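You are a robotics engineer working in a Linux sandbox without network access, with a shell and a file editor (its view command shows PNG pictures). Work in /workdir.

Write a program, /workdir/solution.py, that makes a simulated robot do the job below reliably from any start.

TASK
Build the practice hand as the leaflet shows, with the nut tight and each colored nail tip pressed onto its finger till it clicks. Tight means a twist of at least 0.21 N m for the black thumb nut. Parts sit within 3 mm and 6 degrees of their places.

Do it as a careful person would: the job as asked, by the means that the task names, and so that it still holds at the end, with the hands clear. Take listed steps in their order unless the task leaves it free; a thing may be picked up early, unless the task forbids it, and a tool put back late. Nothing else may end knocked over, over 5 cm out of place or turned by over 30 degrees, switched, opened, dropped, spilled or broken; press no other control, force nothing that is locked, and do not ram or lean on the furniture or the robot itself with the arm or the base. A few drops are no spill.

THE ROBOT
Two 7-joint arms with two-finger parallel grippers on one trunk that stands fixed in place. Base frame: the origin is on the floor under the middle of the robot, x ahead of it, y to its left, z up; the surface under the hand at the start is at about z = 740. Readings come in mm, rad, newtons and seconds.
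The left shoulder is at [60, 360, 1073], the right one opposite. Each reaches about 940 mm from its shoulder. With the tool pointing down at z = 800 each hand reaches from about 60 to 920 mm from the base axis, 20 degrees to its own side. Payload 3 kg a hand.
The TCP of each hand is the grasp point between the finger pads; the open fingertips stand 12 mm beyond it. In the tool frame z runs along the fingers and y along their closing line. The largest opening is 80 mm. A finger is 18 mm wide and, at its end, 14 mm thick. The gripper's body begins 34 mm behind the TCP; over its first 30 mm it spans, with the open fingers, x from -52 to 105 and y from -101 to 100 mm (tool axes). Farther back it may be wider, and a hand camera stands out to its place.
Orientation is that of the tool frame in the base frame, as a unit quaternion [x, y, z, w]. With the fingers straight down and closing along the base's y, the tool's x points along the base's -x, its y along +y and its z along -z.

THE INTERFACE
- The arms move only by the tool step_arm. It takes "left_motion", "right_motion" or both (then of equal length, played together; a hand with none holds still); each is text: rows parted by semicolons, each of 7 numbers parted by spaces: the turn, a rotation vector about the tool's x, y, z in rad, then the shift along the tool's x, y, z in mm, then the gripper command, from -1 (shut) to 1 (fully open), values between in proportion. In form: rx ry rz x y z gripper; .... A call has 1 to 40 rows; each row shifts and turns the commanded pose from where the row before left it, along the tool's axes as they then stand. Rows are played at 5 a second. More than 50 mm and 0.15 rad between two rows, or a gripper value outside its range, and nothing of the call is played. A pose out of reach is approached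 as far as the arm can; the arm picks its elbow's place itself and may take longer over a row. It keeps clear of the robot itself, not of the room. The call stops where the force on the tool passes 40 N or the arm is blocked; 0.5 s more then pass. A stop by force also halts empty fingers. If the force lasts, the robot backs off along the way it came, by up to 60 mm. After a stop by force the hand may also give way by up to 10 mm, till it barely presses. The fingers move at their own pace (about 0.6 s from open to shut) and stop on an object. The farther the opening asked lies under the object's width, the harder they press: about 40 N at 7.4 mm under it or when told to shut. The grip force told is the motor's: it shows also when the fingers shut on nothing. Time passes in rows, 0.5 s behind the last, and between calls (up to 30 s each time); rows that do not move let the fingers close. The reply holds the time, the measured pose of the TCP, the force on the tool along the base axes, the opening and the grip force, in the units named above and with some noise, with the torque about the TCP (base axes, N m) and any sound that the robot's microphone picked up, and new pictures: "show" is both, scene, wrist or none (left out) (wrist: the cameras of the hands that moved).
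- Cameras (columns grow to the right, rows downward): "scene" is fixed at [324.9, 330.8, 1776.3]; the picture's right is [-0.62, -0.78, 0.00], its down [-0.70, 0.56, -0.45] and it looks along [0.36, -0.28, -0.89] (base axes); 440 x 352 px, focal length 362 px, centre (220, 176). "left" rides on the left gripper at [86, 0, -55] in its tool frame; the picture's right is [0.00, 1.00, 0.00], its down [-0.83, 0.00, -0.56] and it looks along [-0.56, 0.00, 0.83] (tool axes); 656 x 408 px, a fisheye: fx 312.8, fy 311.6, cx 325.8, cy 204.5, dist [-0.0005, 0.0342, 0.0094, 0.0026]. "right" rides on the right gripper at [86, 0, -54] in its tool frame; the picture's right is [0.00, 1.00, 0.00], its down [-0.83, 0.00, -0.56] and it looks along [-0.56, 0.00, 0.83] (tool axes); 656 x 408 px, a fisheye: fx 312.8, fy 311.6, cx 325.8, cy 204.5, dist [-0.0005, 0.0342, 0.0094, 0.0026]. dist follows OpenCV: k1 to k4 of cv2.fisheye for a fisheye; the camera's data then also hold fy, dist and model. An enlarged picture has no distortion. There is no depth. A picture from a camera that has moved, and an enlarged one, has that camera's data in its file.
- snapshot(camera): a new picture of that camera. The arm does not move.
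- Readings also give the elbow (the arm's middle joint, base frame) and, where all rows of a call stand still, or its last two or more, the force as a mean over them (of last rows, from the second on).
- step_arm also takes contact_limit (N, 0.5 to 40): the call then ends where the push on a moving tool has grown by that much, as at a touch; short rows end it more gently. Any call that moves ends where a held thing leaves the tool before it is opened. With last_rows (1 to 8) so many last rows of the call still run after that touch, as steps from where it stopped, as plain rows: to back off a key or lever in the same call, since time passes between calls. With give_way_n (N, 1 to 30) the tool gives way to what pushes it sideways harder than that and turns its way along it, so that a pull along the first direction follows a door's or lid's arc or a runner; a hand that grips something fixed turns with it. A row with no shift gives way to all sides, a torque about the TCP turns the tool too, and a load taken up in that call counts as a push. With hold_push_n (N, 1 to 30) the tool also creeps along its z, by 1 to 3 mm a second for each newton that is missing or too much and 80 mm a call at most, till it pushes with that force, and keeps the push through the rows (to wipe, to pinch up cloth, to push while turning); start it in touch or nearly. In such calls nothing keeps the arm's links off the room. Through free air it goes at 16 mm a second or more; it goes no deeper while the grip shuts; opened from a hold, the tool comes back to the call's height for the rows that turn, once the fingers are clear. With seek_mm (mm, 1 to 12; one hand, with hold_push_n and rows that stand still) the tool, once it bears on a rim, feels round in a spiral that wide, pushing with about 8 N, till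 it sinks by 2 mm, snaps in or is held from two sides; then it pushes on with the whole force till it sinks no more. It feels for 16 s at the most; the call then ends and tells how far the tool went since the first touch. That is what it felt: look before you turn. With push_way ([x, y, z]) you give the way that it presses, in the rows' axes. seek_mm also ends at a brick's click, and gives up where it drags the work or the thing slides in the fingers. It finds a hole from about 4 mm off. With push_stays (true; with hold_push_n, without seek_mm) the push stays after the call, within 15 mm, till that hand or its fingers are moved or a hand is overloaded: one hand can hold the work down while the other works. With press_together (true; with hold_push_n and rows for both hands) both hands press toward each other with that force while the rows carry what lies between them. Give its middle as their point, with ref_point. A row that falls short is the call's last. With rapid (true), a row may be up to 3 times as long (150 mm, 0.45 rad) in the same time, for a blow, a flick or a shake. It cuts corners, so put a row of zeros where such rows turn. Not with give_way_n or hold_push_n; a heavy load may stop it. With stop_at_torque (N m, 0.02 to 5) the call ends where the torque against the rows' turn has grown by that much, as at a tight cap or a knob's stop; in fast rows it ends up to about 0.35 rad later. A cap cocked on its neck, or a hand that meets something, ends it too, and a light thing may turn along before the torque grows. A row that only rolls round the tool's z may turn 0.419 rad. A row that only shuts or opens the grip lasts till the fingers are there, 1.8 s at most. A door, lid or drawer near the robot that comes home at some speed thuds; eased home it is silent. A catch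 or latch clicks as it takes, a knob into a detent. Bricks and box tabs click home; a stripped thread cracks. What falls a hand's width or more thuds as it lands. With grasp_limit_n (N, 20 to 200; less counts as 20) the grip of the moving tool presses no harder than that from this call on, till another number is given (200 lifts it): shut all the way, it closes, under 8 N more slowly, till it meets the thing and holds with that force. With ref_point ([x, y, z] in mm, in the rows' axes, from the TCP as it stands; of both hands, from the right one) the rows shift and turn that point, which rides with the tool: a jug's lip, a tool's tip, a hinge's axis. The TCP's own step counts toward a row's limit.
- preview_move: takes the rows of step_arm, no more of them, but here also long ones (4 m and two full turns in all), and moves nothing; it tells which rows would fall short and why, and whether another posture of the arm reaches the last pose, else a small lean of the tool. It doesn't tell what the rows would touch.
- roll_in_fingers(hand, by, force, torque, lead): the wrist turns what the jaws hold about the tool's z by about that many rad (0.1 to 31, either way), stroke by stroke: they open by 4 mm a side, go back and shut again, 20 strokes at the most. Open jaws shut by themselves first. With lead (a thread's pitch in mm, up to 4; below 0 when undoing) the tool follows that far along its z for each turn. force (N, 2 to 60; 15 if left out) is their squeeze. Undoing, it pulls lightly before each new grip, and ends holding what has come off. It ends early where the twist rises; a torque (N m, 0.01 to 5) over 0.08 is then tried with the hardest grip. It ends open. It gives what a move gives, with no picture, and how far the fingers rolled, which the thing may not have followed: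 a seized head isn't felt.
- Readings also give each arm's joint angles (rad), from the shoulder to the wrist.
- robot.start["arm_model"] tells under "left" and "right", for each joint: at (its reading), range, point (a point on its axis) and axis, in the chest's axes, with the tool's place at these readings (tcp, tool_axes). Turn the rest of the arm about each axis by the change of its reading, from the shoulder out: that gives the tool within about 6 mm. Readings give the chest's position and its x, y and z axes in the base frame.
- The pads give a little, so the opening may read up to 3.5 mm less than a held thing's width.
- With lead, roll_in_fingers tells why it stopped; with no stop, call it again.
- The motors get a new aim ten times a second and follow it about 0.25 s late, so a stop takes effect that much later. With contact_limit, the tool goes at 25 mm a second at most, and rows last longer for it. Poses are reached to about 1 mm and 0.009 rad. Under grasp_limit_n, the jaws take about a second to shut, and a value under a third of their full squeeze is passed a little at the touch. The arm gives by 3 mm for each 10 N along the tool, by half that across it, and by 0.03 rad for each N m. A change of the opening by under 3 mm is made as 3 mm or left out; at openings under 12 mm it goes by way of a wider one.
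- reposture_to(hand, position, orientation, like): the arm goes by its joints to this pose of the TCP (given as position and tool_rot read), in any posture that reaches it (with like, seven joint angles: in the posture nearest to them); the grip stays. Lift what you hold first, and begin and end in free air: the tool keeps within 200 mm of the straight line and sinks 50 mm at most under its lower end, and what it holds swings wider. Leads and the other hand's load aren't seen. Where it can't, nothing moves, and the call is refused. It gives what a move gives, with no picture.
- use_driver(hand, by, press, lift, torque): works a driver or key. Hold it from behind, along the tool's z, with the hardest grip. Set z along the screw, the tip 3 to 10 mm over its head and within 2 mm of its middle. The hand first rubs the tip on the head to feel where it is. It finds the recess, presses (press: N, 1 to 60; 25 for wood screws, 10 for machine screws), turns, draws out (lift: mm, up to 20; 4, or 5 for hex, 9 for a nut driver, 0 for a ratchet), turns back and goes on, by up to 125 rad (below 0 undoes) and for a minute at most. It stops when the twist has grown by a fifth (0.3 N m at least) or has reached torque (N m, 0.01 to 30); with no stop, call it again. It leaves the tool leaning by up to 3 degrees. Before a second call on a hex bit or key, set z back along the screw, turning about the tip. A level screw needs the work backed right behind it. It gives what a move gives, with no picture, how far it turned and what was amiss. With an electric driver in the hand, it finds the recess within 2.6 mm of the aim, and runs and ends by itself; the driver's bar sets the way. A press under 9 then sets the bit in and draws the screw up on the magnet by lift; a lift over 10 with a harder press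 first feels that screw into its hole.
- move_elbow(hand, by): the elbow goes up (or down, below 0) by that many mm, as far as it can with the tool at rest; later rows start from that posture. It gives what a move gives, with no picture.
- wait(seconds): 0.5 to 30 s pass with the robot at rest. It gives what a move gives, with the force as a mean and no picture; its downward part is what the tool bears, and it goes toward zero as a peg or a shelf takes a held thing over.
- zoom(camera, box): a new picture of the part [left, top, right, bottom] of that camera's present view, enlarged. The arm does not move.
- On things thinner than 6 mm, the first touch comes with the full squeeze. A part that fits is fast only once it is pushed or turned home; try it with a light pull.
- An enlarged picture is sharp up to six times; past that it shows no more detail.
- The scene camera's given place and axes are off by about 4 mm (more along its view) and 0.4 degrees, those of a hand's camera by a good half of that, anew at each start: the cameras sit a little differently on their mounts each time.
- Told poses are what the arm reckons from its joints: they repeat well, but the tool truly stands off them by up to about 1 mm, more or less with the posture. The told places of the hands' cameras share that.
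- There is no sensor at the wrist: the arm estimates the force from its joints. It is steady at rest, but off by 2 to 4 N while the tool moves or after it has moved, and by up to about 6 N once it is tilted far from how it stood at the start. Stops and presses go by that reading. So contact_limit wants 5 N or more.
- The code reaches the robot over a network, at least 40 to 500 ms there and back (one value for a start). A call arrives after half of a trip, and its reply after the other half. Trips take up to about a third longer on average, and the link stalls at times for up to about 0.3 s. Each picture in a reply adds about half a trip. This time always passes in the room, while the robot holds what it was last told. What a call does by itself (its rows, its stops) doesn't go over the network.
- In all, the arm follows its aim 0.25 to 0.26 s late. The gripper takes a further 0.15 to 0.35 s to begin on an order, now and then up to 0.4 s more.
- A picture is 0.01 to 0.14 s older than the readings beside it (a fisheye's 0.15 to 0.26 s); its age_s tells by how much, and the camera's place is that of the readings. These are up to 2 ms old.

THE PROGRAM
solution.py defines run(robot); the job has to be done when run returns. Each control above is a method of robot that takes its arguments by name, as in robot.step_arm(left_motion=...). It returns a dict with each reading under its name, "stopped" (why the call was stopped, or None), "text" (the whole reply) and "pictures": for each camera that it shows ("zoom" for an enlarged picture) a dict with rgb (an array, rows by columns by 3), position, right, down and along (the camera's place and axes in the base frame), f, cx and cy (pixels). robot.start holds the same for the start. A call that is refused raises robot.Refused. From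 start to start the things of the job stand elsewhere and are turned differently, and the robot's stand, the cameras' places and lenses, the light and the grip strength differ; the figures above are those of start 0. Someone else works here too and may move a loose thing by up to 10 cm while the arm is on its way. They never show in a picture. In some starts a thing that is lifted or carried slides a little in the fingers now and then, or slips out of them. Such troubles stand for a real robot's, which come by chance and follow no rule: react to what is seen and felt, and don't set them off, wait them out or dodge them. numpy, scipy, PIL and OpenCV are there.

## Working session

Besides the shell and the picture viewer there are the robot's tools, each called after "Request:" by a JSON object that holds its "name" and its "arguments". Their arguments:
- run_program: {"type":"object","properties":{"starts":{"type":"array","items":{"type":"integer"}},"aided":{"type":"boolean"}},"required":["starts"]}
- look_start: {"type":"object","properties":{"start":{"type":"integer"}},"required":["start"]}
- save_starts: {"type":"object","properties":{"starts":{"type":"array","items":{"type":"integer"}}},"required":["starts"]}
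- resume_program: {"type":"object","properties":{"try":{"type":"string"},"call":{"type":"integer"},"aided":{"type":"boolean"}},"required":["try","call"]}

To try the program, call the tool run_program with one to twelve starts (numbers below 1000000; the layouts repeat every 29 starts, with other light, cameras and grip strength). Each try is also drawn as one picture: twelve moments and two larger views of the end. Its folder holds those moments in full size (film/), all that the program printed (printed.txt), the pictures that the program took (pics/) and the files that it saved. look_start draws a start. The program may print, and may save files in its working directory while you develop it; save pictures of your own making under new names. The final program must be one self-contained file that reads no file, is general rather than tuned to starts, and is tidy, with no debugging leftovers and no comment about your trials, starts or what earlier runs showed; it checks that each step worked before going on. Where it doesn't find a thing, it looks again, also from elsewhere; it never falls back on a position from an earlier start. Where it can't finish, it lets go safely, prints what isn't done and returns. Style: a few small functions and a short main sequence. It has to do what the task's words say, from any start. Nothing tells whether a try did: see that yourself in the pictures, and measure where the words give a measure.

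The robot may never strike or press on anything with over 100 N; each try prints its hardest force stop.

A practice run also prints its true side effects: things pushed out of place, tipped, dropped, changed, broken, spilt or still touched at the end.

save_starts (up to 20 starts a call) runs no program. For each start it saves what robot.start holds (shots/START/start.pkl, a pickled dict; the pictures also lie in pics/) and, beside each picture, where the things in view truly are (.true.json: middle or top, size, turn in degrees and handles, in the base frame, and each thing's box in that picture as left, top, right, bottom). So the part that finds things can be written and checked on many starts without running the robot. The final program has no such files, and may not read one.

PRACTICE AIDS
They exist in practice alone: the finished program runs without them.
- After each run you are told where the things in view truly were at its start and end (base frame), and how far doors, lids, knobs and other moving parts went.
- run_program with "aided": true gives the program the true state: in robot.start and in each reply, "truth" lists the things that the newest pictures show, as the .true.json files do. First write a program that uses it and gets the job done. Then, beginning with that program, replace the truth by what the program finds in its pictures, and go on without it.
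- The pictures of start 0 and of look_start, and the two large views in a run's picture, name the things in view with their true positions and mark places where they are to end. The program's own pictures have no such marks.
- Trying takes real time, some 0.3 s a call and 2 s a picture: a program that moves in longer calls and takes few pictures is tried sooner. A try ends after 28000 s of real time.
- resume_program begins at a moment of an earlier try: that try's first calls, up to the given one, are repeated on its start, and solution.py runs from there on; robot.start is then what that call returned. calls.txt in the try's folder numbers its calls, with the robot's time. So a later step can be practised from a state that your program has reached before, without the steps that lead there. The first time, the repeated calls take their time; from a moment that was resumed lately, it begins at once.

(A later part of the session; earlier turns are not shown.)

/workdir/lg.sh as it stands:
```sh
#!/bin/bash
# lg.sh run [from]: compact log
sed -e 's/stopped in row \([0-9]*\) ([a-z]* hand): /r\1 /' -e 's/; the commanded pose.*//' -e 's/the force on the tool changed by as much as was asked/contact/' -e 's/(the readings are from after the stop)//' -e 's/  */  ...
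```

```bash
cd /workdir; n=$(grep -n "===== build_in nut" runs/028_start7/log.txt | cut -d: -f1); ./lg.sh 028_start7 $n; grep -A3 roll_in runs/028_start7/texts.txt | cut -c1-700 | head -60
```

```text
[219] ===== build_in nut
[222] best v63 nut of 1 at [447.09 303.93 740.15 -0. -0. 176.69] sup 0.78
[224] fit v64 nut moved [0.49 0.6 0.2 0. 0. 0.16] at [446.57 303.36 740.35 -0. -0. 176.85] sup 0.82
[226] left cl9 t 530.5 [447.4, 303.1, 755.1] F [-0.5, 0.6, -1.1] w 45.8 STOP None {}
[227] joint [-0.29 0.02 -0.5 -0. 0. -0.18] sup 0.84
[227] TRUTH nut mine-true [-0.14 0.32 -0.15] yaw -64.3 tilt 0 true [447.0, 303.0, 748.0] 151.0 [740.0, 756.0]
[231] fit v66 stand moved [ 0.65 -0.4 -0.23 0. -0. -0.07] at [691.54 -89.63 761.85 0.14 -0.1 0.08] sup 1.00
[231] best v66 nut of 3 at [690.96 -89.51 834.88 -0.23 0.12 144.63] sup 0.78
[231] best v66 nut of 25 at [689.07 -88.1 836.1 1.41 -0.43 144.62] sup 0.79
[231] best v66 nut of 11 at [691.15 -89.66 834.76 -0.46 0.19 144.61] sup 0.78
[231] measure nut slid [-1.96 0.07 1.14 -0.1 1.23 -0. ] sup 0.79
[231] TRUTH nut mine-true [-0.8 0.81 1.1 ] yaw -64.4 tilt 0 true [690.0, -89.0, 843.0] 119.0 [835.0, 851.0]
[233] left cl9 t 550.9 [693.7, -91.1, 822.2] F [-0.3, 0.7, -0.4] w 31.1 STOP None {}
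[234] circled [-0.17 -0.22 12.01 -0.07 0.04 0.18] [-3.7, 1.6, 2.7]
[235] left cl7 t 560.4 [693.8, -91.6, 817.3] F [0.1, 0.3, 0.0] w 31.1 STOP r5 contact
[235] lower nut 1.4 left [ 0.81 -0.1 10.29 -0.04 -0.07 0.18] held [ -2.69 0.05 -14.09 1.93 0.15 179.99]
[236] fit v67 stand moved [-0.03 -0.01 0.04 0. -0. 0.17] at [691.52 -89.64 761.89 0.14 -0.1 0.26] sup 1.00
[236] best v67 nut of 3 at [692.18 -90.56 802.2 13.29 -3.59 144.14] sup 0.87
[236] measure nut slid [ 1.68 -0.13 -1.56 -0.59 10.37 0.01] sup 0.87
[236] TRUTH nut mine-true [ 0.39 -0.34 -0.93] yaw -66.4 tilt 11 true [693.0, -91.0, 811.0] 121.0 [799.0, 823.0]
[236] off [ 0.73 -0.82 9.31 13.34 -3.4 143.87]
[239] fit v68 stand moved [ 0.04 0.24 0.15 0. -0. -0.16] at [691.56 -89.41 762.04 0.14 -0.1 0.09] sup 1.00
[239] best v68 nut of 3 at [691.32 -89.37 833.09 0.71 -0.3 144.63] sup 0.77
[239] best v68 nut of 25 at [691.47 -89.49 833.02 0.75 -0.32 144.67] sup 0.77
[239] best v68 nut of 11 at [691.32 -89.37 833.09 0.71 -0.3 144.63] sup 0.77
[239] measure nut slid [-0.4 0.01 0.21 -0.16 0.31 0.09] sup 0.77
[239] TRUTH nut mine-true [0.53 0.45 0.02] yaw -66.3 tilt 1 true [691.0, -90.0, 841.0] 121.0 [833.0, 849.0]
[241] left cl9 t 573.9 [690.9, -89.6, 823.4] F [-0.9, 0.5, -0.9] w 31.1 STOP None {}
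[242] circled [ 2.5 0.23 10.39 0.14 0.05 -0.07] [0.5, 0.8, -1.4]
[243] left cl7 t 583.2 [690.9, -90.0, 815.4] F [-0.2, 0.0, -1.0] w 31.1 STOP r4 contact
[243] lower nut 1.9 left [ 1.74 -0.6 7.09 0.04 0.02 -0.06] held [ -2.69 -0.16 -14.84 -18.66 -1.34 -178.94]
[244] fit v69 stand moved [-0.39 -0.22 0.23 0. -0. 0.1 ] at [691.17 -89.62 762.27 0.14 -0.1 0.19] sup 1.00
[244] best v69 nut of 3 at [690.85 -89.76 800.38 -0.08 -0.31 144.64] sup 0.80
[244] measure nut slid [-0.57 0.04 0.18 -0.06 -0.12 0. ] sup 0.80
[244] TRUTH nut mine-true [-0.17 0.21 0.38] yaw -67.4 tilt 0 true [691.0, -90.0, 808.0] 122.0 [800.0, 816.0]
[244] off [ -0.25 -0.04 7.11 -0.01 -0.08 144.45]
[245] roll_in_fingers left {'hand': 'left', 'by': 25, 'force': 15, 'torque': 0.15, 'lead': 1.25} t 655.2 [689.3, -88.1, 817.3] F [-1.2, 1.3, -2.1] w 49.0 STOP None {'fingers rolled': 19.373, 'strokes': 7}
[245] rolled 0.15 19.373 None
[246] roll_in_fingers left {'hand': 'left', 'by': 25, 'force': 15, 'torque': 0.15, 'lead': 1.25} t 693.3 [683.8, -93.4, 827.6] F [0.0, 0.3, -0.7] w 47.2 STOP the twist at the wrist rose to the torque asked for {'fingers 
[246] rolled 0.15 4.049 the twist at the wrist rose to the torque asked for
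[247] roll_in_fingers left {'hand': 'left', 'by': 1, 'force': 15, 'torque': 0.3, 'lead': 1.25} t 696.9 [683.8, -93.4, 827.6] F [0.1, 0.4, -0.7] w 0.0 STOP the jaws are shut, and hold nothing {'fingers rolled': 0.0, 'stro
[247] rolled 0.3 0.0 the jaws are shut, and hold nothing
[248] roll_in_fingers left {'hand': 'left', 'by': 1, 'force': 15, 'torque': 0.27, 'lead': 1.25} t 699.4 [683.8, -93.4, 827.6] F [0.1, 0.3, -0.8] w 0.0 STOP the jaws are shut, and hold nothing {'fingers rolled': 0.0, 'str
[248] rolled 0.27 0.0 the jaws are shut, and hold nothing
[249] roll_in_fingers left {'hand': 'left', 'by': 1, 'force': 15, 'torque': 0.24, 'lead': 1.25} t 701.8 [683.8, -93.4, 827.6] F [0.0, 0.1, -0.7] w 0.0 STOP the jaws are shut, and hold nothing {'fingers rolled': 0.0, 'str
[249] rolled 0.24 0.0 the jaws are shut, and hold nothing
[250] roll_in_fingers left {'hand': 'left', 'by': 25, 'force': 15, 'torque': 0.15, 'lead': 1.25} t 704.2 [683.8, -93.4, 827.6] F [0.0, 0.2, -0.8] w 0.0 STOP the jaws are shut, and hold nothing {'fingers rolled': 0.0, 'st
[250] rolled 0.15 0.0 the jaws are shut, and hold nothing
[251] roll_in_fingers left {'hand': 'left', 'by': 25, 'force': 15, 'torque': 0.15, 'lead': 1.25} t 706.5 [683.8, -93.4, 827.6] F [0.0, 0.1, -0.7] w 0.0 STOP the jaws are shut, and hold nothing {'fingers rolled': 0.0, 'st
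[251] rolled 0.15 0.0 the jaws are shut, and hold nothing
[252] roll_in_fingers left {'hand': 'left', 'by': 25, 'force': 15, 'torque': 0.15, 'lead': 1.25} t 708.9 [683.8, -93.4, 827.6] F [0.1, 0.1, -0.7] w 0.0 STOP the jaws are shut, and hold nothing {'fingers rolled': 0.0, 'st
[252] rolled 0.15 0.0 the jaws are shut, and hold nothing
[254] EXC Failed('it does not get tight') @ run:1375 > insist:1337 > build_in:1313
[245] roll_in_fingers {'hand': 'left', 'by': '25', 'force': '15', 'torque': '0.15', 'lead': '1.25'} 
 time_s: 655.2
left_position: [689.3, -88.1, 817.3]
left_tool_rot: [0.836, -0.539, 0.102, -0.002]
--
[246] roll_in_fingers {'hand': 'left', 'by': '25', 'force': '15', 'torque': '0.15', 'lead': '1.25'} 
 time_s: 693.3
left_position: [683.8, -93.4, 827.6]
left_tool_rot: [0.534, 0.839, 0.01, 0.105]
--
[247] roll_in_fingers {'hand': 'left', 'by': '1', 'force': '15', 'torque': '0.3', 'lead': '1.25'} 
 time_s: 696.9
left_position: [683.8, -93.4, 827.6]
left_tool_rot: [0.534, 0.839, 0.01, 0.105]
--
[248] roll_in_fingers {'hand': 'left', 'by': '1', 'force': '15', 'torque': '0.27', 'lead': '1.25'} 
 time_s: 699.4
left_position: [683.8, -93.4, 827.6]
left_tool_rot: [0.534, 0.839, 0.01, 0.105]
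--
[249] roll_in_fingers {'hand': 'left', 'by': '1', 'force': '15', 'torque': '0.24', 'lead': '1.25'} 
 time_s: 701.8
left_position: [683.8, -93.4, 827.6]
left_tool_rot: [0.534, 0.839, 0.01, 0.105]
--
[250] roll_in_fingers {'hand': 'left', 'by': '25', 'force': '15', 'torque': '0.15', 'lead': '1.25'} 
 time_s: 704.2
left_position: [683.8, -93.4, 827.6]
left_tool_rot: [0.534, 0.839, 0.01, 0.105]
--
[251] roll_in_fingers {'hand': 'left', 'by': '25', 'force': '15', 'torque': '0.15', 'lead': '1.25'} 
 time_s: 706.5
left_position: [683.8, -93.4, 827.6]
left_tool_rot: [0.534, 0.839, 0.01, 0.105]
--
[252] roll_in_fingers {'hand': 'left', 'by': '25', 'force': '15', 'torque': '0.15', 'lead': '1.25'} 
 time_s: 708.9
left_position: [683.8, -93.4, 827.6]
left_tool_rot: [0.534, 0.839, 0.01, 0.105]
```

```bash
cd /workdir; n=$(grep -n "===== build_in pink" runs/028_start13/log.txt | cut -d: -f1); ./lg.sh 028_start13 $n
```

```text
[301] ===== build_in pink
[304] best v83 pink of 12 at [855.37 313.44 758.19 -0. 0. -14.66] sup 1.00
[306] fit v84 pink moved [ 0.08 -0.1 0.55 0. 0. 0.09] at [855.42 313.32 758.73 0. 0. -14.57] sup 1.00
[308] left cl9 t 967.7 [851.8, 314.3, 772.5] F [-0.4, -1.9, 1.8] w 29.5 STOP None {}
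[309] joint [ 0.44 0.17 -0.81 -0. 0. 0.45] sup 0.91
[309] TRUTH pink mine-true [-0.39 -0.05 -0.25] yaw -0.1 tilt 0 true [850.0, 315.0, 762.0] -104.0 [758.0, 765.0]
[312] left {} t 977.5 [530.1, 188.0, 803.8] F [-1.7, -1.2, -0.8] w 0.0 STOP r23 the held thing left the tool
[312] LOST pink it slipped out of the jaws
[317] best v86 pink of 12 at [551.48 182.31 740.97 3.99 9.97 -11.16] sup 0.90
[317] best v86 pink of 12 at [548.51 185.03 750.45 178.27 -14.96 -1.51] sup 0.96
[317] best v86 pink of 1 at [551.81 182.3 740.71 6.31 8.94 -11.09] sup 0.89
[317] best v86 pink of 1 at [548.65 184.95 750.23 178.13 -14.83 -1.35] sup 0.96
[317] socket 0.40
[319] fit v87 pink moved [-0.7 1.46 -0.51 1.2 -0.41 -0.25] at [547.72 183.63 750.78 179.38 -14.56 -1.84] sup 0.96
[319] gap -0.6 [ 1.2 -0.41 -0.25]
[319] EXAMINE pink [550.34 183.84 747.45 178.13 -14.83 -1.35] sup 0.96 0.96
[319] TRUTH pink mine-true [-1.1 -0.17 -0.28] yaw 119.7 tilt 180 true [545.0, 185.0, 744.0] 81.0 [740.0, 747.0]
[319] EXC Failed('there is no way to take it') @ run:1375 > insist:1337 > build_in:1308 > pick:1200 > transfer:1151
```

```bash
cd /workdir; n=$(grep -n "===== build_in pink" runs/028_start16/log.txt | cut -d: -f1); ./lg.sh 028_start16 $n | grep -v "best v" | cut -c1-190 | head -130
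```

```text
[427] ===== build_in pink
[432] fit v116 pink moved [-0.23 -0.51 0.52 0. 0. -0.34] at [816.73 203.25 759.08 -0. 0. 8.5 ] sup 1.00
[434] left cl9 t 1149.8 [814.0, 203.3, 771.4] F [-0.8, -1.0, -0.2] w 29.7 STOP None {}
[435] joint [ 0.36 0.13 -0.57 -0. 0. 0.15] sup 0.93
[435] TRUTH pink mine-true [-0.34 -0.54 0.33] yaw 0.7 tilt 0 true [811.0, 203.0, 762.0] -82.0 [758.0, 765.0]
[438] left {} t 1157.3 [625.8, 110.2, 799.4] F [0.5, 0.0, -1.5] w 0.0 STOP r14 the held thing left the tool
[438] LOST pink it slipped out of the jaws
[443] socket 1.01
[445] fit v119 pink moved [-1.08 -1.57 1.16 0.41 0.88 0.27] at [654.81 112.79 742.92 -0.02 1.91 -2.41] sup 1.00
[445] gap -2.2 [-0.07 1.91 0.27]
[445] EXAMINE pink [657.34 113.64 739.95 0. 0. -2.68] sup 0.99 1.00
[445] TRUTH pink mine-true [-0.13 0.94 -0.22] yaw 0.3 tilt 0 true [651.0, 113.0, 744.0] -93.0 [740.0, 747.0]
[445] TRANSFER pink left roll 0 grip [ -3. 0.37 11.49 -2.36 -2.36 -89.98] there [ 0.1 -0. 2. -0. -0. -0. ] open 49
[447] fit v120 pink moved [-0.32 0.14 0.96 -0. -0. 0.12] at [657.03 113.8 740.91 -0. -0. -2.56] sup 1.00
[449] left cl9 t 1179.7 [653.9, 114.7, 753.7] F [-1.3, -0.5, 0.5] w 49.0 STOP None {}
[450] joint [ 0.05 -0.47 -0.82 -0. 0. -0.18] sup 1.00
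[450] TRUTH pink mine-true [-0.41 0.63 -0.08] yaw 0.3 tilt 0 true [651.0, 113.0, 744.0] -93.0 [740.0, 747.0]
[452] left {} t 1183.5 [654.0, 114.1, 761.4] F [-0.6, -0.5, -1.5] w 0.0 STOP r3 the held thing left the tool
[452] LOST pink it slipped out of the jaws
[457] socket 1.01
[459] fit v123 pink moved [-0.86 -0.87 1.05 0.41 0.99 0.45] at [654.28 112.16 742.92 0.01 2.61 -3.53] sup 1.00
[459] gap -0.3 [-0.08 2.61 0.44]
[459] EXAMINE pink [656.43 112.19 739.95 0. 0. -3.98] sup 1.00 1.00
[459] TRUTH pink mine-true [-0.03 -0.36 -0.22] yaw 0.0 tilt 0 true [650.0, 113.0, 744.0] -94.0 [740.0, 747.0]
[459] TRANSFER pink left roll 0 grip [ -3. 0.37 11.49 -2.36 -2.36 -89.98] there [ 0.16 0. 3. 0. 0. -0. ] open 49
[461] fit v124 pink moved [-0.24 0.58 0.68 -0. -0. 0.36] at [656.23 112.79 740.63 -0. -0. -3.62] sup 1.00
[463] left cl9 t 1209.0 [653.5, 114.1, 754.5] F [-0.7, -0.6, -1.7] w 49.0 STOP None {}
[464] joint [-0.11 -0.2 -0.33 -0. -0. -0.02] sup 0.98
[464] TRUTH pink mine-true [-0.36 0. 0.13] yaw 0.4 tilt 0 true [650.0, 113.0, 744.0] -94.0 [740.0, 747.0]
[467] LOST pink the jaws did not get it
[472] socket 1.03
[474] fit v127 pink moved [-0.96 -1.73 1.43 0.38 0.95 0.42] at [657.35 111.09 742.88 -0.39 2.38 -3.93] sup 1.00
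[474] gap -2.9 [-0.48 2.36 0.41]
[474] EXAMINE pink [659.41 112.15 739.95 0. 0. -4.34] sup 1.00 1.00
[474] TRUTH pink mine-true [-0.04 0.64 -0.22] yaw -0.3 tilt 0 true [653.0, 112.0, 744.0] -94.0 [740.0, 747.0]
[474] TRANSFER pink left roll 0 grip [ -3. 0.37 11.49 -2.36 -2.36 -89.98] there [0.16 0. 3. 0. 0. 0. ] open 49
[476] fit v128 pink moved [-0.16 -0.05 0.71 -0. -0. 0.35] at [659.25 112.12 740.67 -0. -0. -3.99] sup 0.99
[478] left cl9 t 1240.1 [656.3, 113.0, 755.6] F [-0.9, -1.4, -1.7] w 49.0 STOP None {}
[479] joint [-0.09 -0.48 -0.83 -0. 0. -0.08] sup 0.98
[479] TRUTH pink mine-true [-0.33 0.1 -0.34] yaw -0.1 tilt 0 true [653.0, 112.0, 744.0] -94.0 [740.0, 747.0]
[480] left {} t 1242.0 [657.9, 112.7, 759.9] F [1.9, -2.1, 2.3] w 14.0 STOP r1 the force on the tool passed its limit at 40 N 
[482] LOST pink the jaws did not get it
[487] socket 1.02
[489] fit v131 pink moved [-1.11 -0.59 0.53 0.43 1.03 0.41] at [658.8 111.28 742.69 -0.12 2.43 -4.69] sup 1.00
[489] gap 0.8 [-0.23 2.42 0.4 ]
[489] EXAMINE pink [661.37 110.89 739.95 0. 0. -5.1 ] sup 1.00 1.00
[489] TRUTH pink mine-true [-0.08 -0.54 -0.22] yaw -0.1 tilt 0 true [655.0, 112.0, 744.0] -95.0 [740.0, 747.0]
[489] TRANSFER pink left roll 0 grip [ -3. 0.37 11.49 -2.36 -2.36 -89.98] there [0.16 0. 3. 0. 0. 0. ] open 49
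[491] fit v132 pink moved [-0.78 0.8 0.7 -0. -0. 0.29] at [660.66 111.75 740.65 -0. -0. -4.81] sup 1.00
[493] left cl9 t 1269.7 [657.7, 112.2, 755.4] F [-1.4, 0.5, -0.1] w 49.0 STOP None {}
[494] joint [-0.04 -0.03 -0.03 0. -0. 0.01] sup 0.99
[494] TRUTH pink mine-true [-0.83 0.27 0.44] yaw 0.2 tilt 0 true [655.0, 112.0, 744.0] -95.0 [740.0, 747.0]
[495] left {} t 1271.7 [658.8, 112.3, 759.9] F [0.9, 0.9, -1.7] w 0.0 STOP r1 the force on the tool passed its limit at 40 N 
[497] LOST pink the jaws did not get it
[502] socket 1.01
[504] fit v135 pink moved [-0.53 -1.42 0.97 0.37 1.28 0.42] at [658.95 110.2 742.84 0.31 2.72 -6.12] sup 0.98
[504] gap -1.7 [0.16 2.73 0.42]
[504] EXAMINE pink [660.88 110.76 739.95 0. 0. -6.54] sup 1.00 0.98
[504] TRUTH pink mine-true [-0.55 0.5 -0.22] yaw -0.5 tilt 0 true [655.0, 111.0, 744.0] -96.0 [740.0, 747.0]
[504] TRANSFER pink left roll 0 grip [ -3. 0.37 11.49 -2.36 -2.36 -89.98] there [ 0.16 -0. 3. -0. 0. 0. ] open 49
[506] fit v136 pink moved [-0.38 -0.06 1.01 -0. 0. 0.23] at [660.5 110.75 740.96 -0. 0. -6.3 ] sup 0.97
[508] left cl9 t 1299.9 [657.8, 111.5, 755.5] F [0.0, -0.5, -4.0] w 48.8 STOP None {}
[509] joint [ 0.03 -0.6 -1.05 -0. 0. -0.15] sup 0.99
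[509] TRUTH pink mine-true [-0.97 -0.12 -0.27] yaw -0.5 tilt 0 true [655.0, 111.0, 744.0] -96.0 [740.0, 747.0]
[510] left {} t 1302.2 [658.7, 111.6, 759.8] F [-0.6, -0.7, 0.8] w 0.0 STOP r1 the force on the tool passed its limit at 40 N 
[512] LOST pink the jaws did not get it
[517] socket 1.02
[519] fit v139 pink moved [-0.98 -1.25 0.77 0.46 1.05 0.56] at [659.27 109.6 742.56 0.13 2.53 -6.39] sup 1.00
[519] gap -1.3 [-0.02 2.54 0.55]
[519] EXAMINE pink [661.58 109.96 739.95 0. 0. -6.94] sup 1.00 1.00
[519] TRUTH pink mine-true [ 0.15 -0.26 -0.22] yaw 0.1 tilt 0 true [655.0, 111.0, 744.0] -97.0 [740.0, 747.0]
[519] TRANSFER pink left roll 0 grip [ -3. 0.37 11.49 -2.36 -2.36 -89.98] there [ 0.16 0. 3. 0. -0. -0. ] open 42
[521] fit v140 pink moved [-0.83 0.48 0.87 -0. -0. 0.32] at [660.81 110.54 740.83 -0. -0. -6.62] sup 1.00
[523] left cl9 t 1329.9 [657.8, 111.2, 755.3] F [0.8, -0.6, -1.1] w 42.1 STOP None {}
[524] joint [ 0.19 -0.27 -0.49 -0. -0. 0.03] sup 0.99
[524] TRUTH pink mine-true [-0.46 -0.01 0.16] yaw 0.4 tilt 0 true [655.0, 111.0, 744.0] -97.0 [740.0, 747.0]
[525] left {} t 1332.0 [659.2, 111.4, 760.3] F [2.4, 1.3, 1.0] w 23.5 STOP r1 the force on the tool passed its limit at 40 N 
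[526] LOST pink it slipped out of the jaws
[531] socket 1.01
[533] fit v143 pink moved [-0.98 -0.5 0.78 0.55 1.26 0.62] at [650.1 112.53 742.6 -0.14 3.13 -3.88] sup 1.00
[533] gap 0.7 [-0.26 3.12 0.6 ]
[533] EXAMINE pink [652.25 112.22 739.95 0. 0. -4.48] sup 0.99 1.00
[533] TRUTH pink mine-true [-0.2 -0.27 -0.22] yaw -0.5 tilt 0 true [646.0, 113.0, 744.0] -94.0 [740.0, 747.0]
[533] TRANSFER pink left roll 0 grip [ -3. 0.37 11.49 -2.36 -2.36 -89.98] there [ 0.16 0. 3. -0. 0. 0. ] open 49
[535] fit v144 pink moved [-0.64 0.83 0.85 -0. -0. 0.49] at [651.67 113.09 740.8 -0. -0. -3.99] sup 1.00
[537] left cl9 t 1357.7 [648.3, 113.3, 754.9] F [-0.3, -0.2, -0.6] w 49.0 STOP None {}
[538] joint [-0.15 -0.45 -0.78 -0. 0. 0.01] sup 0.97
[538] TRUTH pink mine-true [-0.96 0.11 -0.16] yaw 0.0 tilt 0 true [646.0, 113.0, 744.0] -94.0 [740.0, 747.0]
[541] LOST pink the jaws did not get it
[546] socket 1.02
[548] fit v147 pink moved [-1.14 -1.04 1.48 0.25 1.25 0.32] at [650.73 111.12 743.04 -0.74 2.59 -1.46] sup 1.00
[548] gap -1.0 [-0.78 2.58 0.31]
[548] EXAMINE pink [652.92 111.51 739.95 0. 0. -1.77] sup 0.99 1.00
[548] TRUTH pink mine-true [-0.56 -0.29 -0.22] yaw 0.2 tilt 0 true [647.0, 112.0, 744.0] -92.0 [740.0, 747.0]
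[548] TRANSFER pink left roll 0 grip [ -3. 0.37 11.49 -2.36 -2.36 -89.98] there [0.16 0. 3. 0. 0. 0. ] open 49
[550] fit v148 pink moved [-0.37 0.39 0.67 -0. 0. 0.29] at [652.56 111.91 740.62 -0. 0. -1.48] sup 0.98
[552] left cl9 t 1388.7 [650.2, 112.7, 754.3] F [1.2, 1.5, -1.4] w 49.0 STOP None {}
[553] joint [ 0.05 -0.33 -0.58 -0. 0. -0.13] sup 1.00
[553] TRUTH pink mine-true [-0.87 -0.24 -0.13] yaw 0.4 tilt 0 true [647.0, 112.0, 744.0] -92.0 [740.0, 747.0]
[554] left {} t 1391.1 [650.9, 112.9, 759.6] F [0.6, -0.4, -0.4] w 0.0 STOP r1 the held thing left the tool
[556] LOST pink the jaws did not get it
[561] socket 1.01
[563] fit v151 pink moved [-0.38 -1.04 0.71 0.17 1.2 0.65] at [640.32 110.24 742.77 0. 3.13 -5.1 ] sup 1.00
[563] gap -0.6 [-0.15 3.12 0.64]
[563] EXAMINE pink [642.07 110.36 739.95 0. 0. -5.75] sup 1.00 1.00
[563] TRUTH pink mine-true [-0.37 0.01 -0.22] yaw -0.7 tilt 0 true [636.0, 111.0, 744.0] -95.0 [740.0, 747.0]
[563] TRANSFER pink left roll 0 grip [ -3. 0.73 11.46 -4.71 -4.71 -89.91] there [ 0.31 -0. 2.98 0. -0. -0. ] open 49
[565] fit v152 pink moved [-0.33 0.53 0.91 -0. 0. 0.43] at [641.79 110.92 740.86 -0. 0. -5.32] sup 0.98
[567] left cl9 t 1420.1 [639.4, 112.4, 754.6] F [1.3, -0.4, -0.2] w 49.0 STOP None {}
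[568] joint [-0. 0.08 0.12 -0. -0. 0.04] sup 0.56
[568] TRUTH pink mine-true [-0.65 0.6 0.81] yaw -0.3 tilt 0 true [636.0, 111.0, 744.0] -95.0 [740.0, 747.0]
[568] LOST pink it has been moved
[573] socket 1.02
[575] fit v155 pink moved [-1.25 -1. 0.43 0.18 0.88 0.48] at [639.91 110.58 742.76 0.3 2.42 -5.1 ] sup 1.00
[575] gap -0.1 [0.18 2.43 0.48]
[575] EXAMINE pink [642.74 110.49 739.95 0. 0. -5.58] sup 1.00 1.00
[575] TRUTH pink mine-true [ 0.29 0.12 -0.22] yaw -0.6 tilt 0 true [636.0, 111.0, 744.0] -95.0 [740.0, 747.0]
[575] TRANSFER pink left roll 0 grip [ -3. 0.73 11.46 -4.71 -4.71 -89.91] there [ 0.31 0. 2.98 0. 0. -0. ] open 49
[577] fit v156 pink moved [-1.22 0.39 0.7 -0. -0. 0.34] at [641.56 111. 740.65 -0. -0. -5.24] sup 1.00
[579] left cl9 t 1445.8 [639.2, 112.0, 754.8] F [1.1, -0.5, -0.9] w 49.0 STOP None {}
[580] joint [ 0.2 -0.37 -0.61 -0. -0. -0.08] sup 1.00
[580] TRUTH pink mine-true [-0.72 0.21 -0.13] yaw -0.3 tilt 0 true [636.0, 111.0, 744.0] -95.0 [740.0, 747.0]
[583] LOST pink the jaws did not get it
[588] socket 1.00
[590] fit v159 pink moved [-0.53 -1.14 0.88 0.31 1.19 0.52] at [633.35 109.59 742.91 0.33 2.93 -8.18] sup 0.97
[590] gap -0.8 [0.11 2.94 0.51]
[590] EXAMINE pink [635.32 109.75 739.95 0. 0. -8.69] sup 1.00 0.97
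[590] TRUTH pink mine-true [-0.08 0.73 -0.22] yaw -0.7 tilt 0 true [629.0, 110.0, 744.0] -98.0 [740.0, 747.0]
[590] TRANSFER pink left roll 0 grip [ -3. 0.73 11.46 -4.71 -4.71 -89.91] there [ 0.31 0. 2.98 -0. -0. -0. ] open 49
[592] fit v160 pink moved [-0.36 0.01 0.86 -0. -0. 0.36] at [634.97 109.81 740.81 -0. -0. -8.33] sup 1.00
```

```bash
cd /workdir; n=$(grep -n "===== build_in orange" runs/028_start11/log.txt | cut -d: -f1); ./lg.sh 028_start11 $n | grep -v "fit v.* \(stand\|little\)" | cut -c1-190 | awk '/=====/{c++} c<2' | head -90
```

```text
[268] ===== build_in orange
[271] best v74 orange of 12 at [749.03 244.21 758.45 0. -0. -4.23] sup 1.00
[273] fit v75 orange moved [-0.47 -0.02 0.74 0. 0. -0.42] at [748.56 244.22 759.19 0. 0. -4.65] sup 1.00
[275] left cl9 t 724.8 [745.5, 244.9, 772.2] F [0.2, -0.9, 2.1] w 29.8 STOP None {}
[276] joint [ 0.04 -0.01 -0.15 -0. 0. -0.07] sup 0.98
[276] TRUTH orange mine-true [-0.85 -1.25 0.87] yaw 0.3 tilt 0 true [743.0, 246.0, 762.0] -95.0 [758.0, 765.0]
[281] best v78 orange of 3 at [ 549.84 -144.77 807.14 -0.67 -0.42 26.53] sup 1.00
[281] measure orange slid [-0.36 -0.12 0.28 0.13 0.59 0.24] sup 1.00
[281] TRUTH orange mine-true [-1.99 -1.62 0.94] yaw -0.5 tilt 1 true [546.0, -146.0, 810.0] -63.0 [806.0, 814.0]
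[283] left cl9 t 739.4 [545.6, -146.9, 799.5] F [-0.3, -1.7, 1.3] w 14.1 STOP None {}
[284] circled [ 0.8 -0.92 3.35 0.45 -0.19 0.15] [1.3, -2.1, 5.0]
[285] left cl7 t 748.1 [546.8, -147.9, 796.3] F [-0.2, -0.4, 0.9] w 14.1 STOP r3 contact
[285] lower orange 1.4 left [ 0.86 -1.5 3.44 0.45 -0.19 0.15] held [ 2.73 -0.09 -12.9 0.13 0.59 0.24]
[286] left {'hold_push_n': 13} t 750.7 [548.0, -149.2, 796.3] F [-2.2, 1.6, 9.1] w 14.1 STOP None {}
[287] left {'hold_push_n': 18} t 753.2 [548.0, -150.0, 791.6] F [-2.6, -5.2, 14.9] w 13.9 STOP None {}
[288] left {'hold_push_n': 22} t 755.8 [548.4, -150.4, 791.4] F [-2.1, -1.6, 20.9] w 13.9 STOP None {}
[292] best v80 orange of 3 at [ 553.13 -144.26 806.26 0.77 -5.3 26.8 ] sup 0.77
[292] best v80 orange of 25 at [ 554.58 -143.52 805.34 1.14 -7.16 26.79] sup 0.82
[292] best v80 orange of 11 at [ 554.7 -142.81 809.36 4.93 -23.49 26.23] sup 0.83
[292] measure orange slid [ 5.1 0.19 2.26 -0.01 -22.75 -0.02] sup 0.83
[292] TRUTH orange mine-true [ 3.02 1.87 -0.75] yaw 0.6 tilt 24 true [545.0, -148.0, 811.0] -64.0 [805.0, 818.0]
[294] left cl9 t 767.5 [542.2, -146.2, 798.4] F [-0.5, -1.2, 3.3] w 13.9 STOP None {}
[295] circled [-0.49 -0.94 4.46 -0.28 0.1 -0.24] [1.3, -0.2, 3.4]
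[296] left cl7 t 775.8 [544.5, -147.1, 795.2] F [0.1, 0.6, 8.7] w 13.9 STOP None {}
[296] lower orange 1.9 left [-0.32 -1.21 4.31 -0.42 0.01 -0.26] held [ 9.89 0.09 -9.13 0.07 -22.15 0.24]
[297] left {'hold_push_n': 13} t 778.3 [544.5, -147.6, 794.4] F [1.5, 0.0, 13.8] w 13.9 STOP None {}
[298] left {'hold_push_n': 18} t 780.9 [544.3, -148.0, 793.6] F [5.1, 0.6, 17.2] w 13.6 STOP None {}
[299] left {'hold_push_n': 22} t 783.4 [544.4, -148.5, 793.4] F [5.5, 1.8, 20.7] w 13.6 STOP None {}
[303] best v82 orange of 3 at [ 548.29 -145.21 804.84 -1.22 3.81 25.1 ] sup 0.76
[303] best v82 orange of 25 at [ 548.77 -145.08 803.01 -1.62 5.72 24.8 ] sup 0.82
[303] best v82 orange of 11 at [ 547.88 -145.58 804.28 -2.16 7.94 24.68] sup 0.76
[303] measure orange slid [ 0.77 -0.47 -1.25 0.02 6.76 0.14] sup 0.82
[303] TRUTH orange mine-true [ 3.27 1.4 -4.52] yaw 8.8 tilt 31 true [540.0, -149.0, 812.0] -74.0 [801.0, 822.0]
[305] left cl9 t 794.4 [540.9, -145.8, 800.3] F [1.7, -3.1, 1.3] w 13.6 STOP None {}
[306] circled [-0.1 -0.42 2.06 -0.13 0.04 0.06] [-0.3, -1.1, 1.5]
[307] left cl7 t 802.7 [541.3, -146.2, 794.4] F [-0.3, -2.2, 3.6] w 13.6 STOP None {}
[307] lower orange 2.4 left [ 0.15 -0.73 0.99 -0.12 0.04 -0.05] held [ 10.35 -0.35 -11.53 0.13 -15.39 0.36]
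[308] left {'hold_push_n': 13} t 804.0 [541.2, -149.2, 795.3] F [0.7, -4.3, 3.5] w 6.7 STOP r4 the force on the tool passed its limit at 40 N 
[309] left {'hold_push_n': 18} t 806.5 [541.9, -150.6, 795.0] F [-1.5, 0.0, 19.4] w 6.7 STOP None {}
[310] left {'hold_push_n': 22} t 809.1 [542.0, -151.3, 795.2] F [-0.7, 0.4, 22.5] w 6.7 STOP None {}
[311] LOST orange it does not go in
[311] ASIDE orange [ 474.5 -214.01 742.43 0. 0. 30. ] roll 0 drop 1.5
[313] left cl6 t 816.9 [469.0, -216.7, 757.2] F [-0.7, -2.0, 2.3] w 6.7 STOP r8 contact
[313] down 0.9117782157113652 gap 2.3
[321] best v83 orange of 12 at [ 473.59 -220.57 745.62 11.56 9.11 32.14] sup 0.81
[321] best v83 orange of 12 at [ 473.13 -221.25 749.95 172.47 50.27 -1.33] sup 0.97
[321] best v83 orange of 1 at [ 473.46 -220.91 747.45 3.02 6.25 32.36] sup 0.84
[321] best v83 orange of 1 at [ 472.93 -221.37 750.28 172.38 50.2 -1.57] sup 0.97
[321] socket 0.34
[323] fit v84 orange moved [ 0.72 -0.14 0.5 -0.99 0.16 0.21] at [ 473.46 -220.87 749.77 171.6 49.64 -0.89] sup 0.96
[323] gap 0.3 [-0.99 0.16 0.21]
[323] EXAMINE orange [ 473.86 -220.8 748.61 172.38 50.2 -1.57] sup 0.97 0.96
[323] TRUTH orange mine-true [-1.66 -0.33 0.91] yaw 16.9 tilt 180 true [470.0, -224.0, 744.0] 122.0 [740.0, 747.0]
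[323] HAND orange left
[326] fit v85 orange moved [-0.71 1.81 -1.37 -0. 0. 0.04] at [ 474.25 -222.7 749.99 172.4 50.14 -1.57] sup 0.97
[328] left cl9 t 846.0 [469.0, -226.6, 755.7] F [-0.5, 0.7, 0.6] w 29.7 STOP None {}
[329] joint [-0.25 -0.01 -0.38 0. 0. 0. ] sup 0.60
[329] TRUTH orange mine-true [-1.48 -2.34 2.67] yaw 16.9 tilt 180 true [470.0, -224.0, 744.0] 122.0 [740.0, 747.0]
[333] best v87 orange of 3 at [486.6 0.77 875.62 89.58 -0.71 -0.6 ] sup 0.77
[333] best v87 orange of 25 at [486.75 0.65 875.62 89.62 -0.73 -0.57] sup 0.76
[333] best v87 orange of 11 at [486.21 1.05 875.63 89.58 -0.66 -0.73] sup 0.75
[333] measure orange slid [-1.46 0.08 -0.44 -0.39 0.47 -0.18] sup 0.77
[333] TRUTH orange mine-true [-2.93 2.04 -0.36] yaw -15.8 tilt 88 true [483.0, -5.0, 876.0] -75.0 [867.0, 884.0]
[333] meet [481.7 6.5 875.7 -90. 0.51 -0.13] [480.01 -9.96 875.65 69.1 -69.29 68.8 ] [-1.007, 1.709, 1.241, 2.41, 0.356, 0.175, -0.702]
[334] near [ 0.16 -0.53 20.14 0.18 -0. 0.24] [-0.178, 0.585, 0.476, 2.33, 1.735, 1.267, -2.916] low a turn about the tool's z of: [4.887, -0.698]
chest position: [-0.0, 0.0, 1072.9]
chest axes: [[1.0, 0.0001, 0.0], [-0.0001, 1.0, 0.0001], [0.0, -0.0001, 1.0]]
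stops so far: 1, the hardest at 40 N
[335] right cl7 t 868.5 [479.9, -9.8, 875.9] F [1.8, 0.0, -1.4] w 44.8 STOP None {}
[335] there [ 0.25 0.11 -0.16 0.18 -0. 0.24]
[337] shut 26.0 [4.1, 0.5, -1.4] [-1.8, -1.2, 1.8]
[340] ASIDE orange [446.48 14.47 743.32 0. 0. 0. ] roll 0 drop 2.4
[341] ELBOW left [-8.2, 504.0, 1358.0] [-2.389, 0.66, 2.354, 2.457, -0.48, 1.222, 0.253]
[342] now [-5.8, 372.0, 1393.1] [0.009, -0.457, -0.145, 2.482, -0.072, 1.112, -0.093] [460.8, 420.3, 1090.7] None
[344] right cl6 t 890.4 [441.0, 14.9, 752.5] F [-0.6, 0.3, -0.4] w 26.0 STOP r9 contact
[344] down -2.060197946307426 gap 0.3
[352] best v90 orange of 12 at [448.69 15.14 741.09 -0.45 1.16 -1.7 ] sup 1.00
[352] best v90 orange of 12 at [ 448.19 15.6 746.18 -175.93 0.74 -8.69] sup 0.80
[352] best v90 orange of 1 at [448.61 15.2 741.23 -0.08 1.21 -1.69] sup 1.00
[352] best v90 orange of 1 at [ 448.31 15.52 745.97 -175.97 0.64 -8.99] sup 0.80
[352] socket 1.00
[354] fit v91 orange moved [-1.14 -1.22 1.02 0.01 0.77 0.33] at [447.46 14.02 742.27 -0.05 1.97 -1.36] sup 1.00
[354] gap -2.9 [-0.08 1.97 0.33]
[354] EXAMINE orange [448.91 15.06 740.96 0. 0. -1.69] sup 1.00 1.00
[354] TRUTH orange mine-true [-0.56 -0.75 0.78] yaw -0.7 tilt 0 true [443.0, 16.0, 744.0] -91.0 [740.0, 747.0]
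[356] fit v92 orange moved [-0.54 -0.27 0.63 0. 0. 0.35] at [448.37 14.81 741.59 0. 0. -1.34] sup 1.00
[358] left cl9 t 914.9 [445.8, 15.1, 755.0] F [0.2, -1.1, 2.2] w 29.4 STOP None {}
[359] joint [ 0.37 -0.03 -0.92 0. -0. -0.07] sup 0.98
[359] TRUTH orange mine-true [-0.74 -1.08 0.49] yaw -0.4 tilt 0 true [443.0, 16.0, 744.0] -91.0 [740.0, 747.0]
[364] best v95 orange of 3 at [ 547.79 -143.17 806.46 -0.47 -0.56 23.41] sup 1.00
```

```bash
cd /workdir; n=$(grep -n "===== build_in purple" runs/028_start0/log.txt | cut -d: -f1); ./lg.sh 028_start0 $n | grep -v "fit v.* \(stand\|ring\)" | cut -c1-190 | awk '/=====/{c++} c<2' | head -50; echo; n=$(grep -n "===== build_in purple" runs/028_start1/log.txt | cut -d: -f1); ./lg.sh 028_start1 $n | head -12; grep -B8 "LOST palm something" runs/028_start1/log.txt | cut -c1-200
```

```text
[327] ===== build_in purple
[330] best v87 purple of 12 at [774.32 280.1 758.01 -0. -0. 0.38] sup 0.97
[332] fit v88 purple moved [ 1.59 -0.19 -1.16 0. 0. -0.51] at [775.91 279.92 756.84 0. -0. -0.13] sup 0.92
[334] left cl9 t 872.7 [772.3, 279.8, 770.6] F [-0.1, 1.0, 1.7] w 29.1 STOP None {}
[335] joint [ 0.17 -0.01 -0.58 0. 0. -0.61] sup 0.78
[335] TRUTH purple mine-true [ 1.61 -0.01 -1.91] yaw -0.7 tilt 0 true [768.0, 280.0, 762.0] -90.0 [758.0, 765.0]
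[340] best v91 purple of 3 at [583.53 87.26 805.51 0.26 -2.86 10.22] sup 0.98
[340] measure purple slid [ 0.19 -0.11 0.16 -0.07 -3.17 0.03] sup 0.98
[340] TRUTH purple mine-true [ 1.98 0.08 -1.99] yaw 0.2 tilt 1 true [575.0, 86.0, 811.0] -80.0 [807.0, 815.0]
[342] left cl9 t 887.0 [576.4, 86.9, 801.2] F [0.0, 0.5, 0.9] w 14.3 STOP None {}
[343] circled [-0.64 0.24 2.43 0.29 -0.22 -0.01] [0.0, -0.8, -0.7]
[344] left cl7 t 895.6 [576.2, 87.3, 795.1] F [-1.0, 1.3, -0.6] w 14.3 STOP r3 contact
[344] lower purple 1.4 left [-0.56 0.23 1.13 0.29 -0.22 -0.01] held [ 4.36 -0.12 -13.96 -0.07 -3.17 0.03]
[345] left {'hold_push_n': 13} t 898.3 [576.9, 86.5, 793.9] F [-4.0, 2.0, 15.1] w 14.3 STOP None {}
[346] left {'hold_push_n': 18} t 900.9 [577.3, 86.5, 792.9] F [-3.5, 0.5, 17.9] w 13.7 STOP None {}
[347] left {'hold_push_n': 22} t 903.6 [577.5, 86.0, 790.8] F [-0.1, 0.6, 18.4] w 14.0 STOP None {}
[351] best v93 purple of 3 at [577.56 86.91 805.11 0.22 2.49 10.27] sup 0.76
[351] best v93 purple of 25 at [579.33 87.27 806.04 1.69 -13.87 10.29] sup 0.88
[351] best v93 purple of 11 at [579.51 87.3 806.19 1.87 -15.88 10.24] sup 0.87
[351] measure purple slid [ -2.58 -0.1 -0.89 -0. -14.02 0.22] sup 0.88
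[351] TRUTH purple mine-true [ 1.25 -0.04 -1.81] yaw -0.7 tilt 32 true [571.0, 86.0, 810.0] -79.0 [800.0, 820.0]
[353] left cl9 t 917.0 [580.0, 87.4, 801.0] F [-0.4, 1.9, 0.5] w 14.0 STOP None {}
[354] circled [-0.44 0.04 2.14 0.16 -0.1 -0.13] [-1.1, 2.2, -1.4]
[355] left cl7 t 925.5 [579.4, 87.9, 793.0] F [-0.1, 0.6, -1.1] w 14.0 STOP None {}
[355] lower purple 1.9 left [-0.34 0.69 -1.19 0.16 -0.1 -0.13] held [ 3.34 -0.21 -13.59 -0.07 -17.19 0.23]
[356] left {'hold_push_n': 13} t 928.2 [581.3, 87.5, 789.6] F [4.9, 2.9, 11.4] w 14.3 STOP None {}
[357] left {'hold_push_n': 18} t 930.8 [581.3, 87.3, 789.4] F [5.4, 4.1, 16.9] w 14.3 STOP None {}
[358] left {'hold_push_n': 22} t 933.5 [581.3, 87.2, 789.2] F [5.8, 3.3, 20.9] w 14.3 STOP None {}
[362] best v95 purple of 3 at [579.12 87.57 806.05 -0.12 2.57 10.08] sup 0.86
[362] best v95 purple of 25 at [579.38 87.59 809.29 1.03 -11.21 9.96] sup 0.92
[362] best v95 purple of 11 at [579.42 87.61 806.22 0.08 0.13 10.02] sup 0.85
[362] measure purple slid [ -1.76 0.15 2.35 0.03 -11.44 -0.08] sup 0.92
[362] TRUTH purple mine-true [-0.61 0.36 -0.22] yaw -0.0 tilt 13 true [573.0, 86.0, 812.0] -80.0 [806.0, 819.0]
[362] LOST purple it has turned in the jaws
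[362] ASIDE purple [475.36 101.37 745.91 0. 0. 0. ] roll 0 drop 5.6
[364] left cl6 t 950.0 [478.1, 101.6, 755.2] F [-1.0, 0.9, 0.7] w 14.0 STOP r9 contact
[364] down -1.226622326324673 gap 4.4
[371] best v96 purple of 12 at [476.38 100.66 739.97 -0.66 0.66 -0.32] sup 1.00
[371] best v96 purple of 12 at [475.34 101.98 745.17 164.98 0.65 4.11] sup 0.77
[371] best v96 purple of 1 at [476.31 100.7 740.07 -0.43 0.8 -0.39] sup 1.00
[371] best v96 purple of 1 at [475.54 101.85 744.75 162.33 0.77 4.41] sup 0.76
[371] socket 1.01
[373] fit v97 purple moved [-0.09 -0.08 -0.01 0.78 -0.29 0.68] at [476.21 100.62 740.06 0.35 0.51 0.28] sup 1.00
[373] gap -0.7 [0.35 0.51 0.68]
[373] EXAMINE purple [476.28 100.78 740.3 0. 0. -0.39] sup 1.00 1.00
[373] TRUTH purple mine-true [-0.19 0.83 0.12] yaw -0.4 tilt 0 true [470.0, 100.0, 744.0] -90.0 [740.0, 747.0]
[375] fit v98 purple moved [-0.16 -0.05 0.42 0. 0. 0.69] at [476.12 100.74 740.72 0. 0. 0.3 ] sup 1.00
[377] left cl9 t 970.4 [473.1, 100.6, 754.2] F [1.1, 0.8, 0.6] w 29.7 STOP None {}
[378] joint [ 0.17 0. -0.3 -0. 0. -0.31] sup 0.95
[378] TRUTH purple mine-true [-0.18 0.74 0.24] yaw -0.0 tilt 0 true [470.0, 100.0, 744.0] -90.0 [740.0, 747.0]

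[441] ===== build_in purple
[445] best v114 purple of 12 at [820.6 111.35 757.65 0. 0. -9.79] sup 0.92
[447] fit v115 purple moved [-0.48 1.34 0.62 0. -0. -0.87] at [820.35 112.75 758.27 0. -0. -10.67] sup 1.00
[449] left cl9 t 1100.3 [817.3, 113.3, 774.3] F [-0.4, -0.6, -0.1] w 29.6 STOP None {}
[450] joint [-0.25 0.02 0.41 0. -0. 0.09] sup 0.62
[450] TRUTH purple mine-true [-1.26 2. 0.5 ] yaw 0.4 tilt 0 true [815.0, 112.0, 762.0] -101.0 [758.0, 765.0]
[453] LOST purple the jaws did not get it
[458] best v117 purple of 12 at [820.85 111.84 757.79 0.48 -0.32 -10.34] sup 0.99
[458] best v117 purple of 12 at [ 820.99 111.83 761.7 -175.87 13.19 -12.59] sup 0.82
[458] best v117 purple of 1 at [820.22 112.2 758.68 0.78 0.5 -10.62] sup 0.96
[458] best v117 purple of 1 at [ 820.48 112.15 762.54 -175.01 13.39 -12.11] sup 0.79
[458] socket 1.00
[44] ELBOW right [31.1, -215.9, 1365.0] [-0.988, -0.627, 0.733, 2.463, 0.436, 1.204, -0.525]
[45]   now [-7.1, -366.1, 1393.1] [-0.042, -0.459, -0.101, 2.487, -0.045, 1.11, -0.113] [459.3, -421.2, 1090.3] None
[48]   best v14 palm of 1 at [652.08 383.23 739.98  -0.     0.   -50.46] sup 0.07
[49]   best v15 palm of 1 at [660.1  331.17 739.79  -0.     0.   165.06] sup 0.08
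[52]   best v16 palm of 1 at [551.5   90.04 740.29   0.    -0.    96.27] sup 0.99
[52] TRANSFER palm right roll 0 grip [33.  0. 17.  0.  0.  0.] there [-0.  0.  0.  0. -0. -0.] open 62
[55]   fit v17 palm moved [-0.95  0.19 -0.96 -0.    0.   -0.27] at [551.41  89.08 739.34   0.    -0.    96.01] sup 0.96
[57]     step_arm right {'contact_limit': 9} t 122.6 [548.9, 121.6, 770.3] F [0.2, -0.2, 2.3] w 62.0 STOP stopped in row 7 (right hand): the force on the tool changed by as much as was asked; the comm
[57] LOST palm something is in the way of the jaws
```

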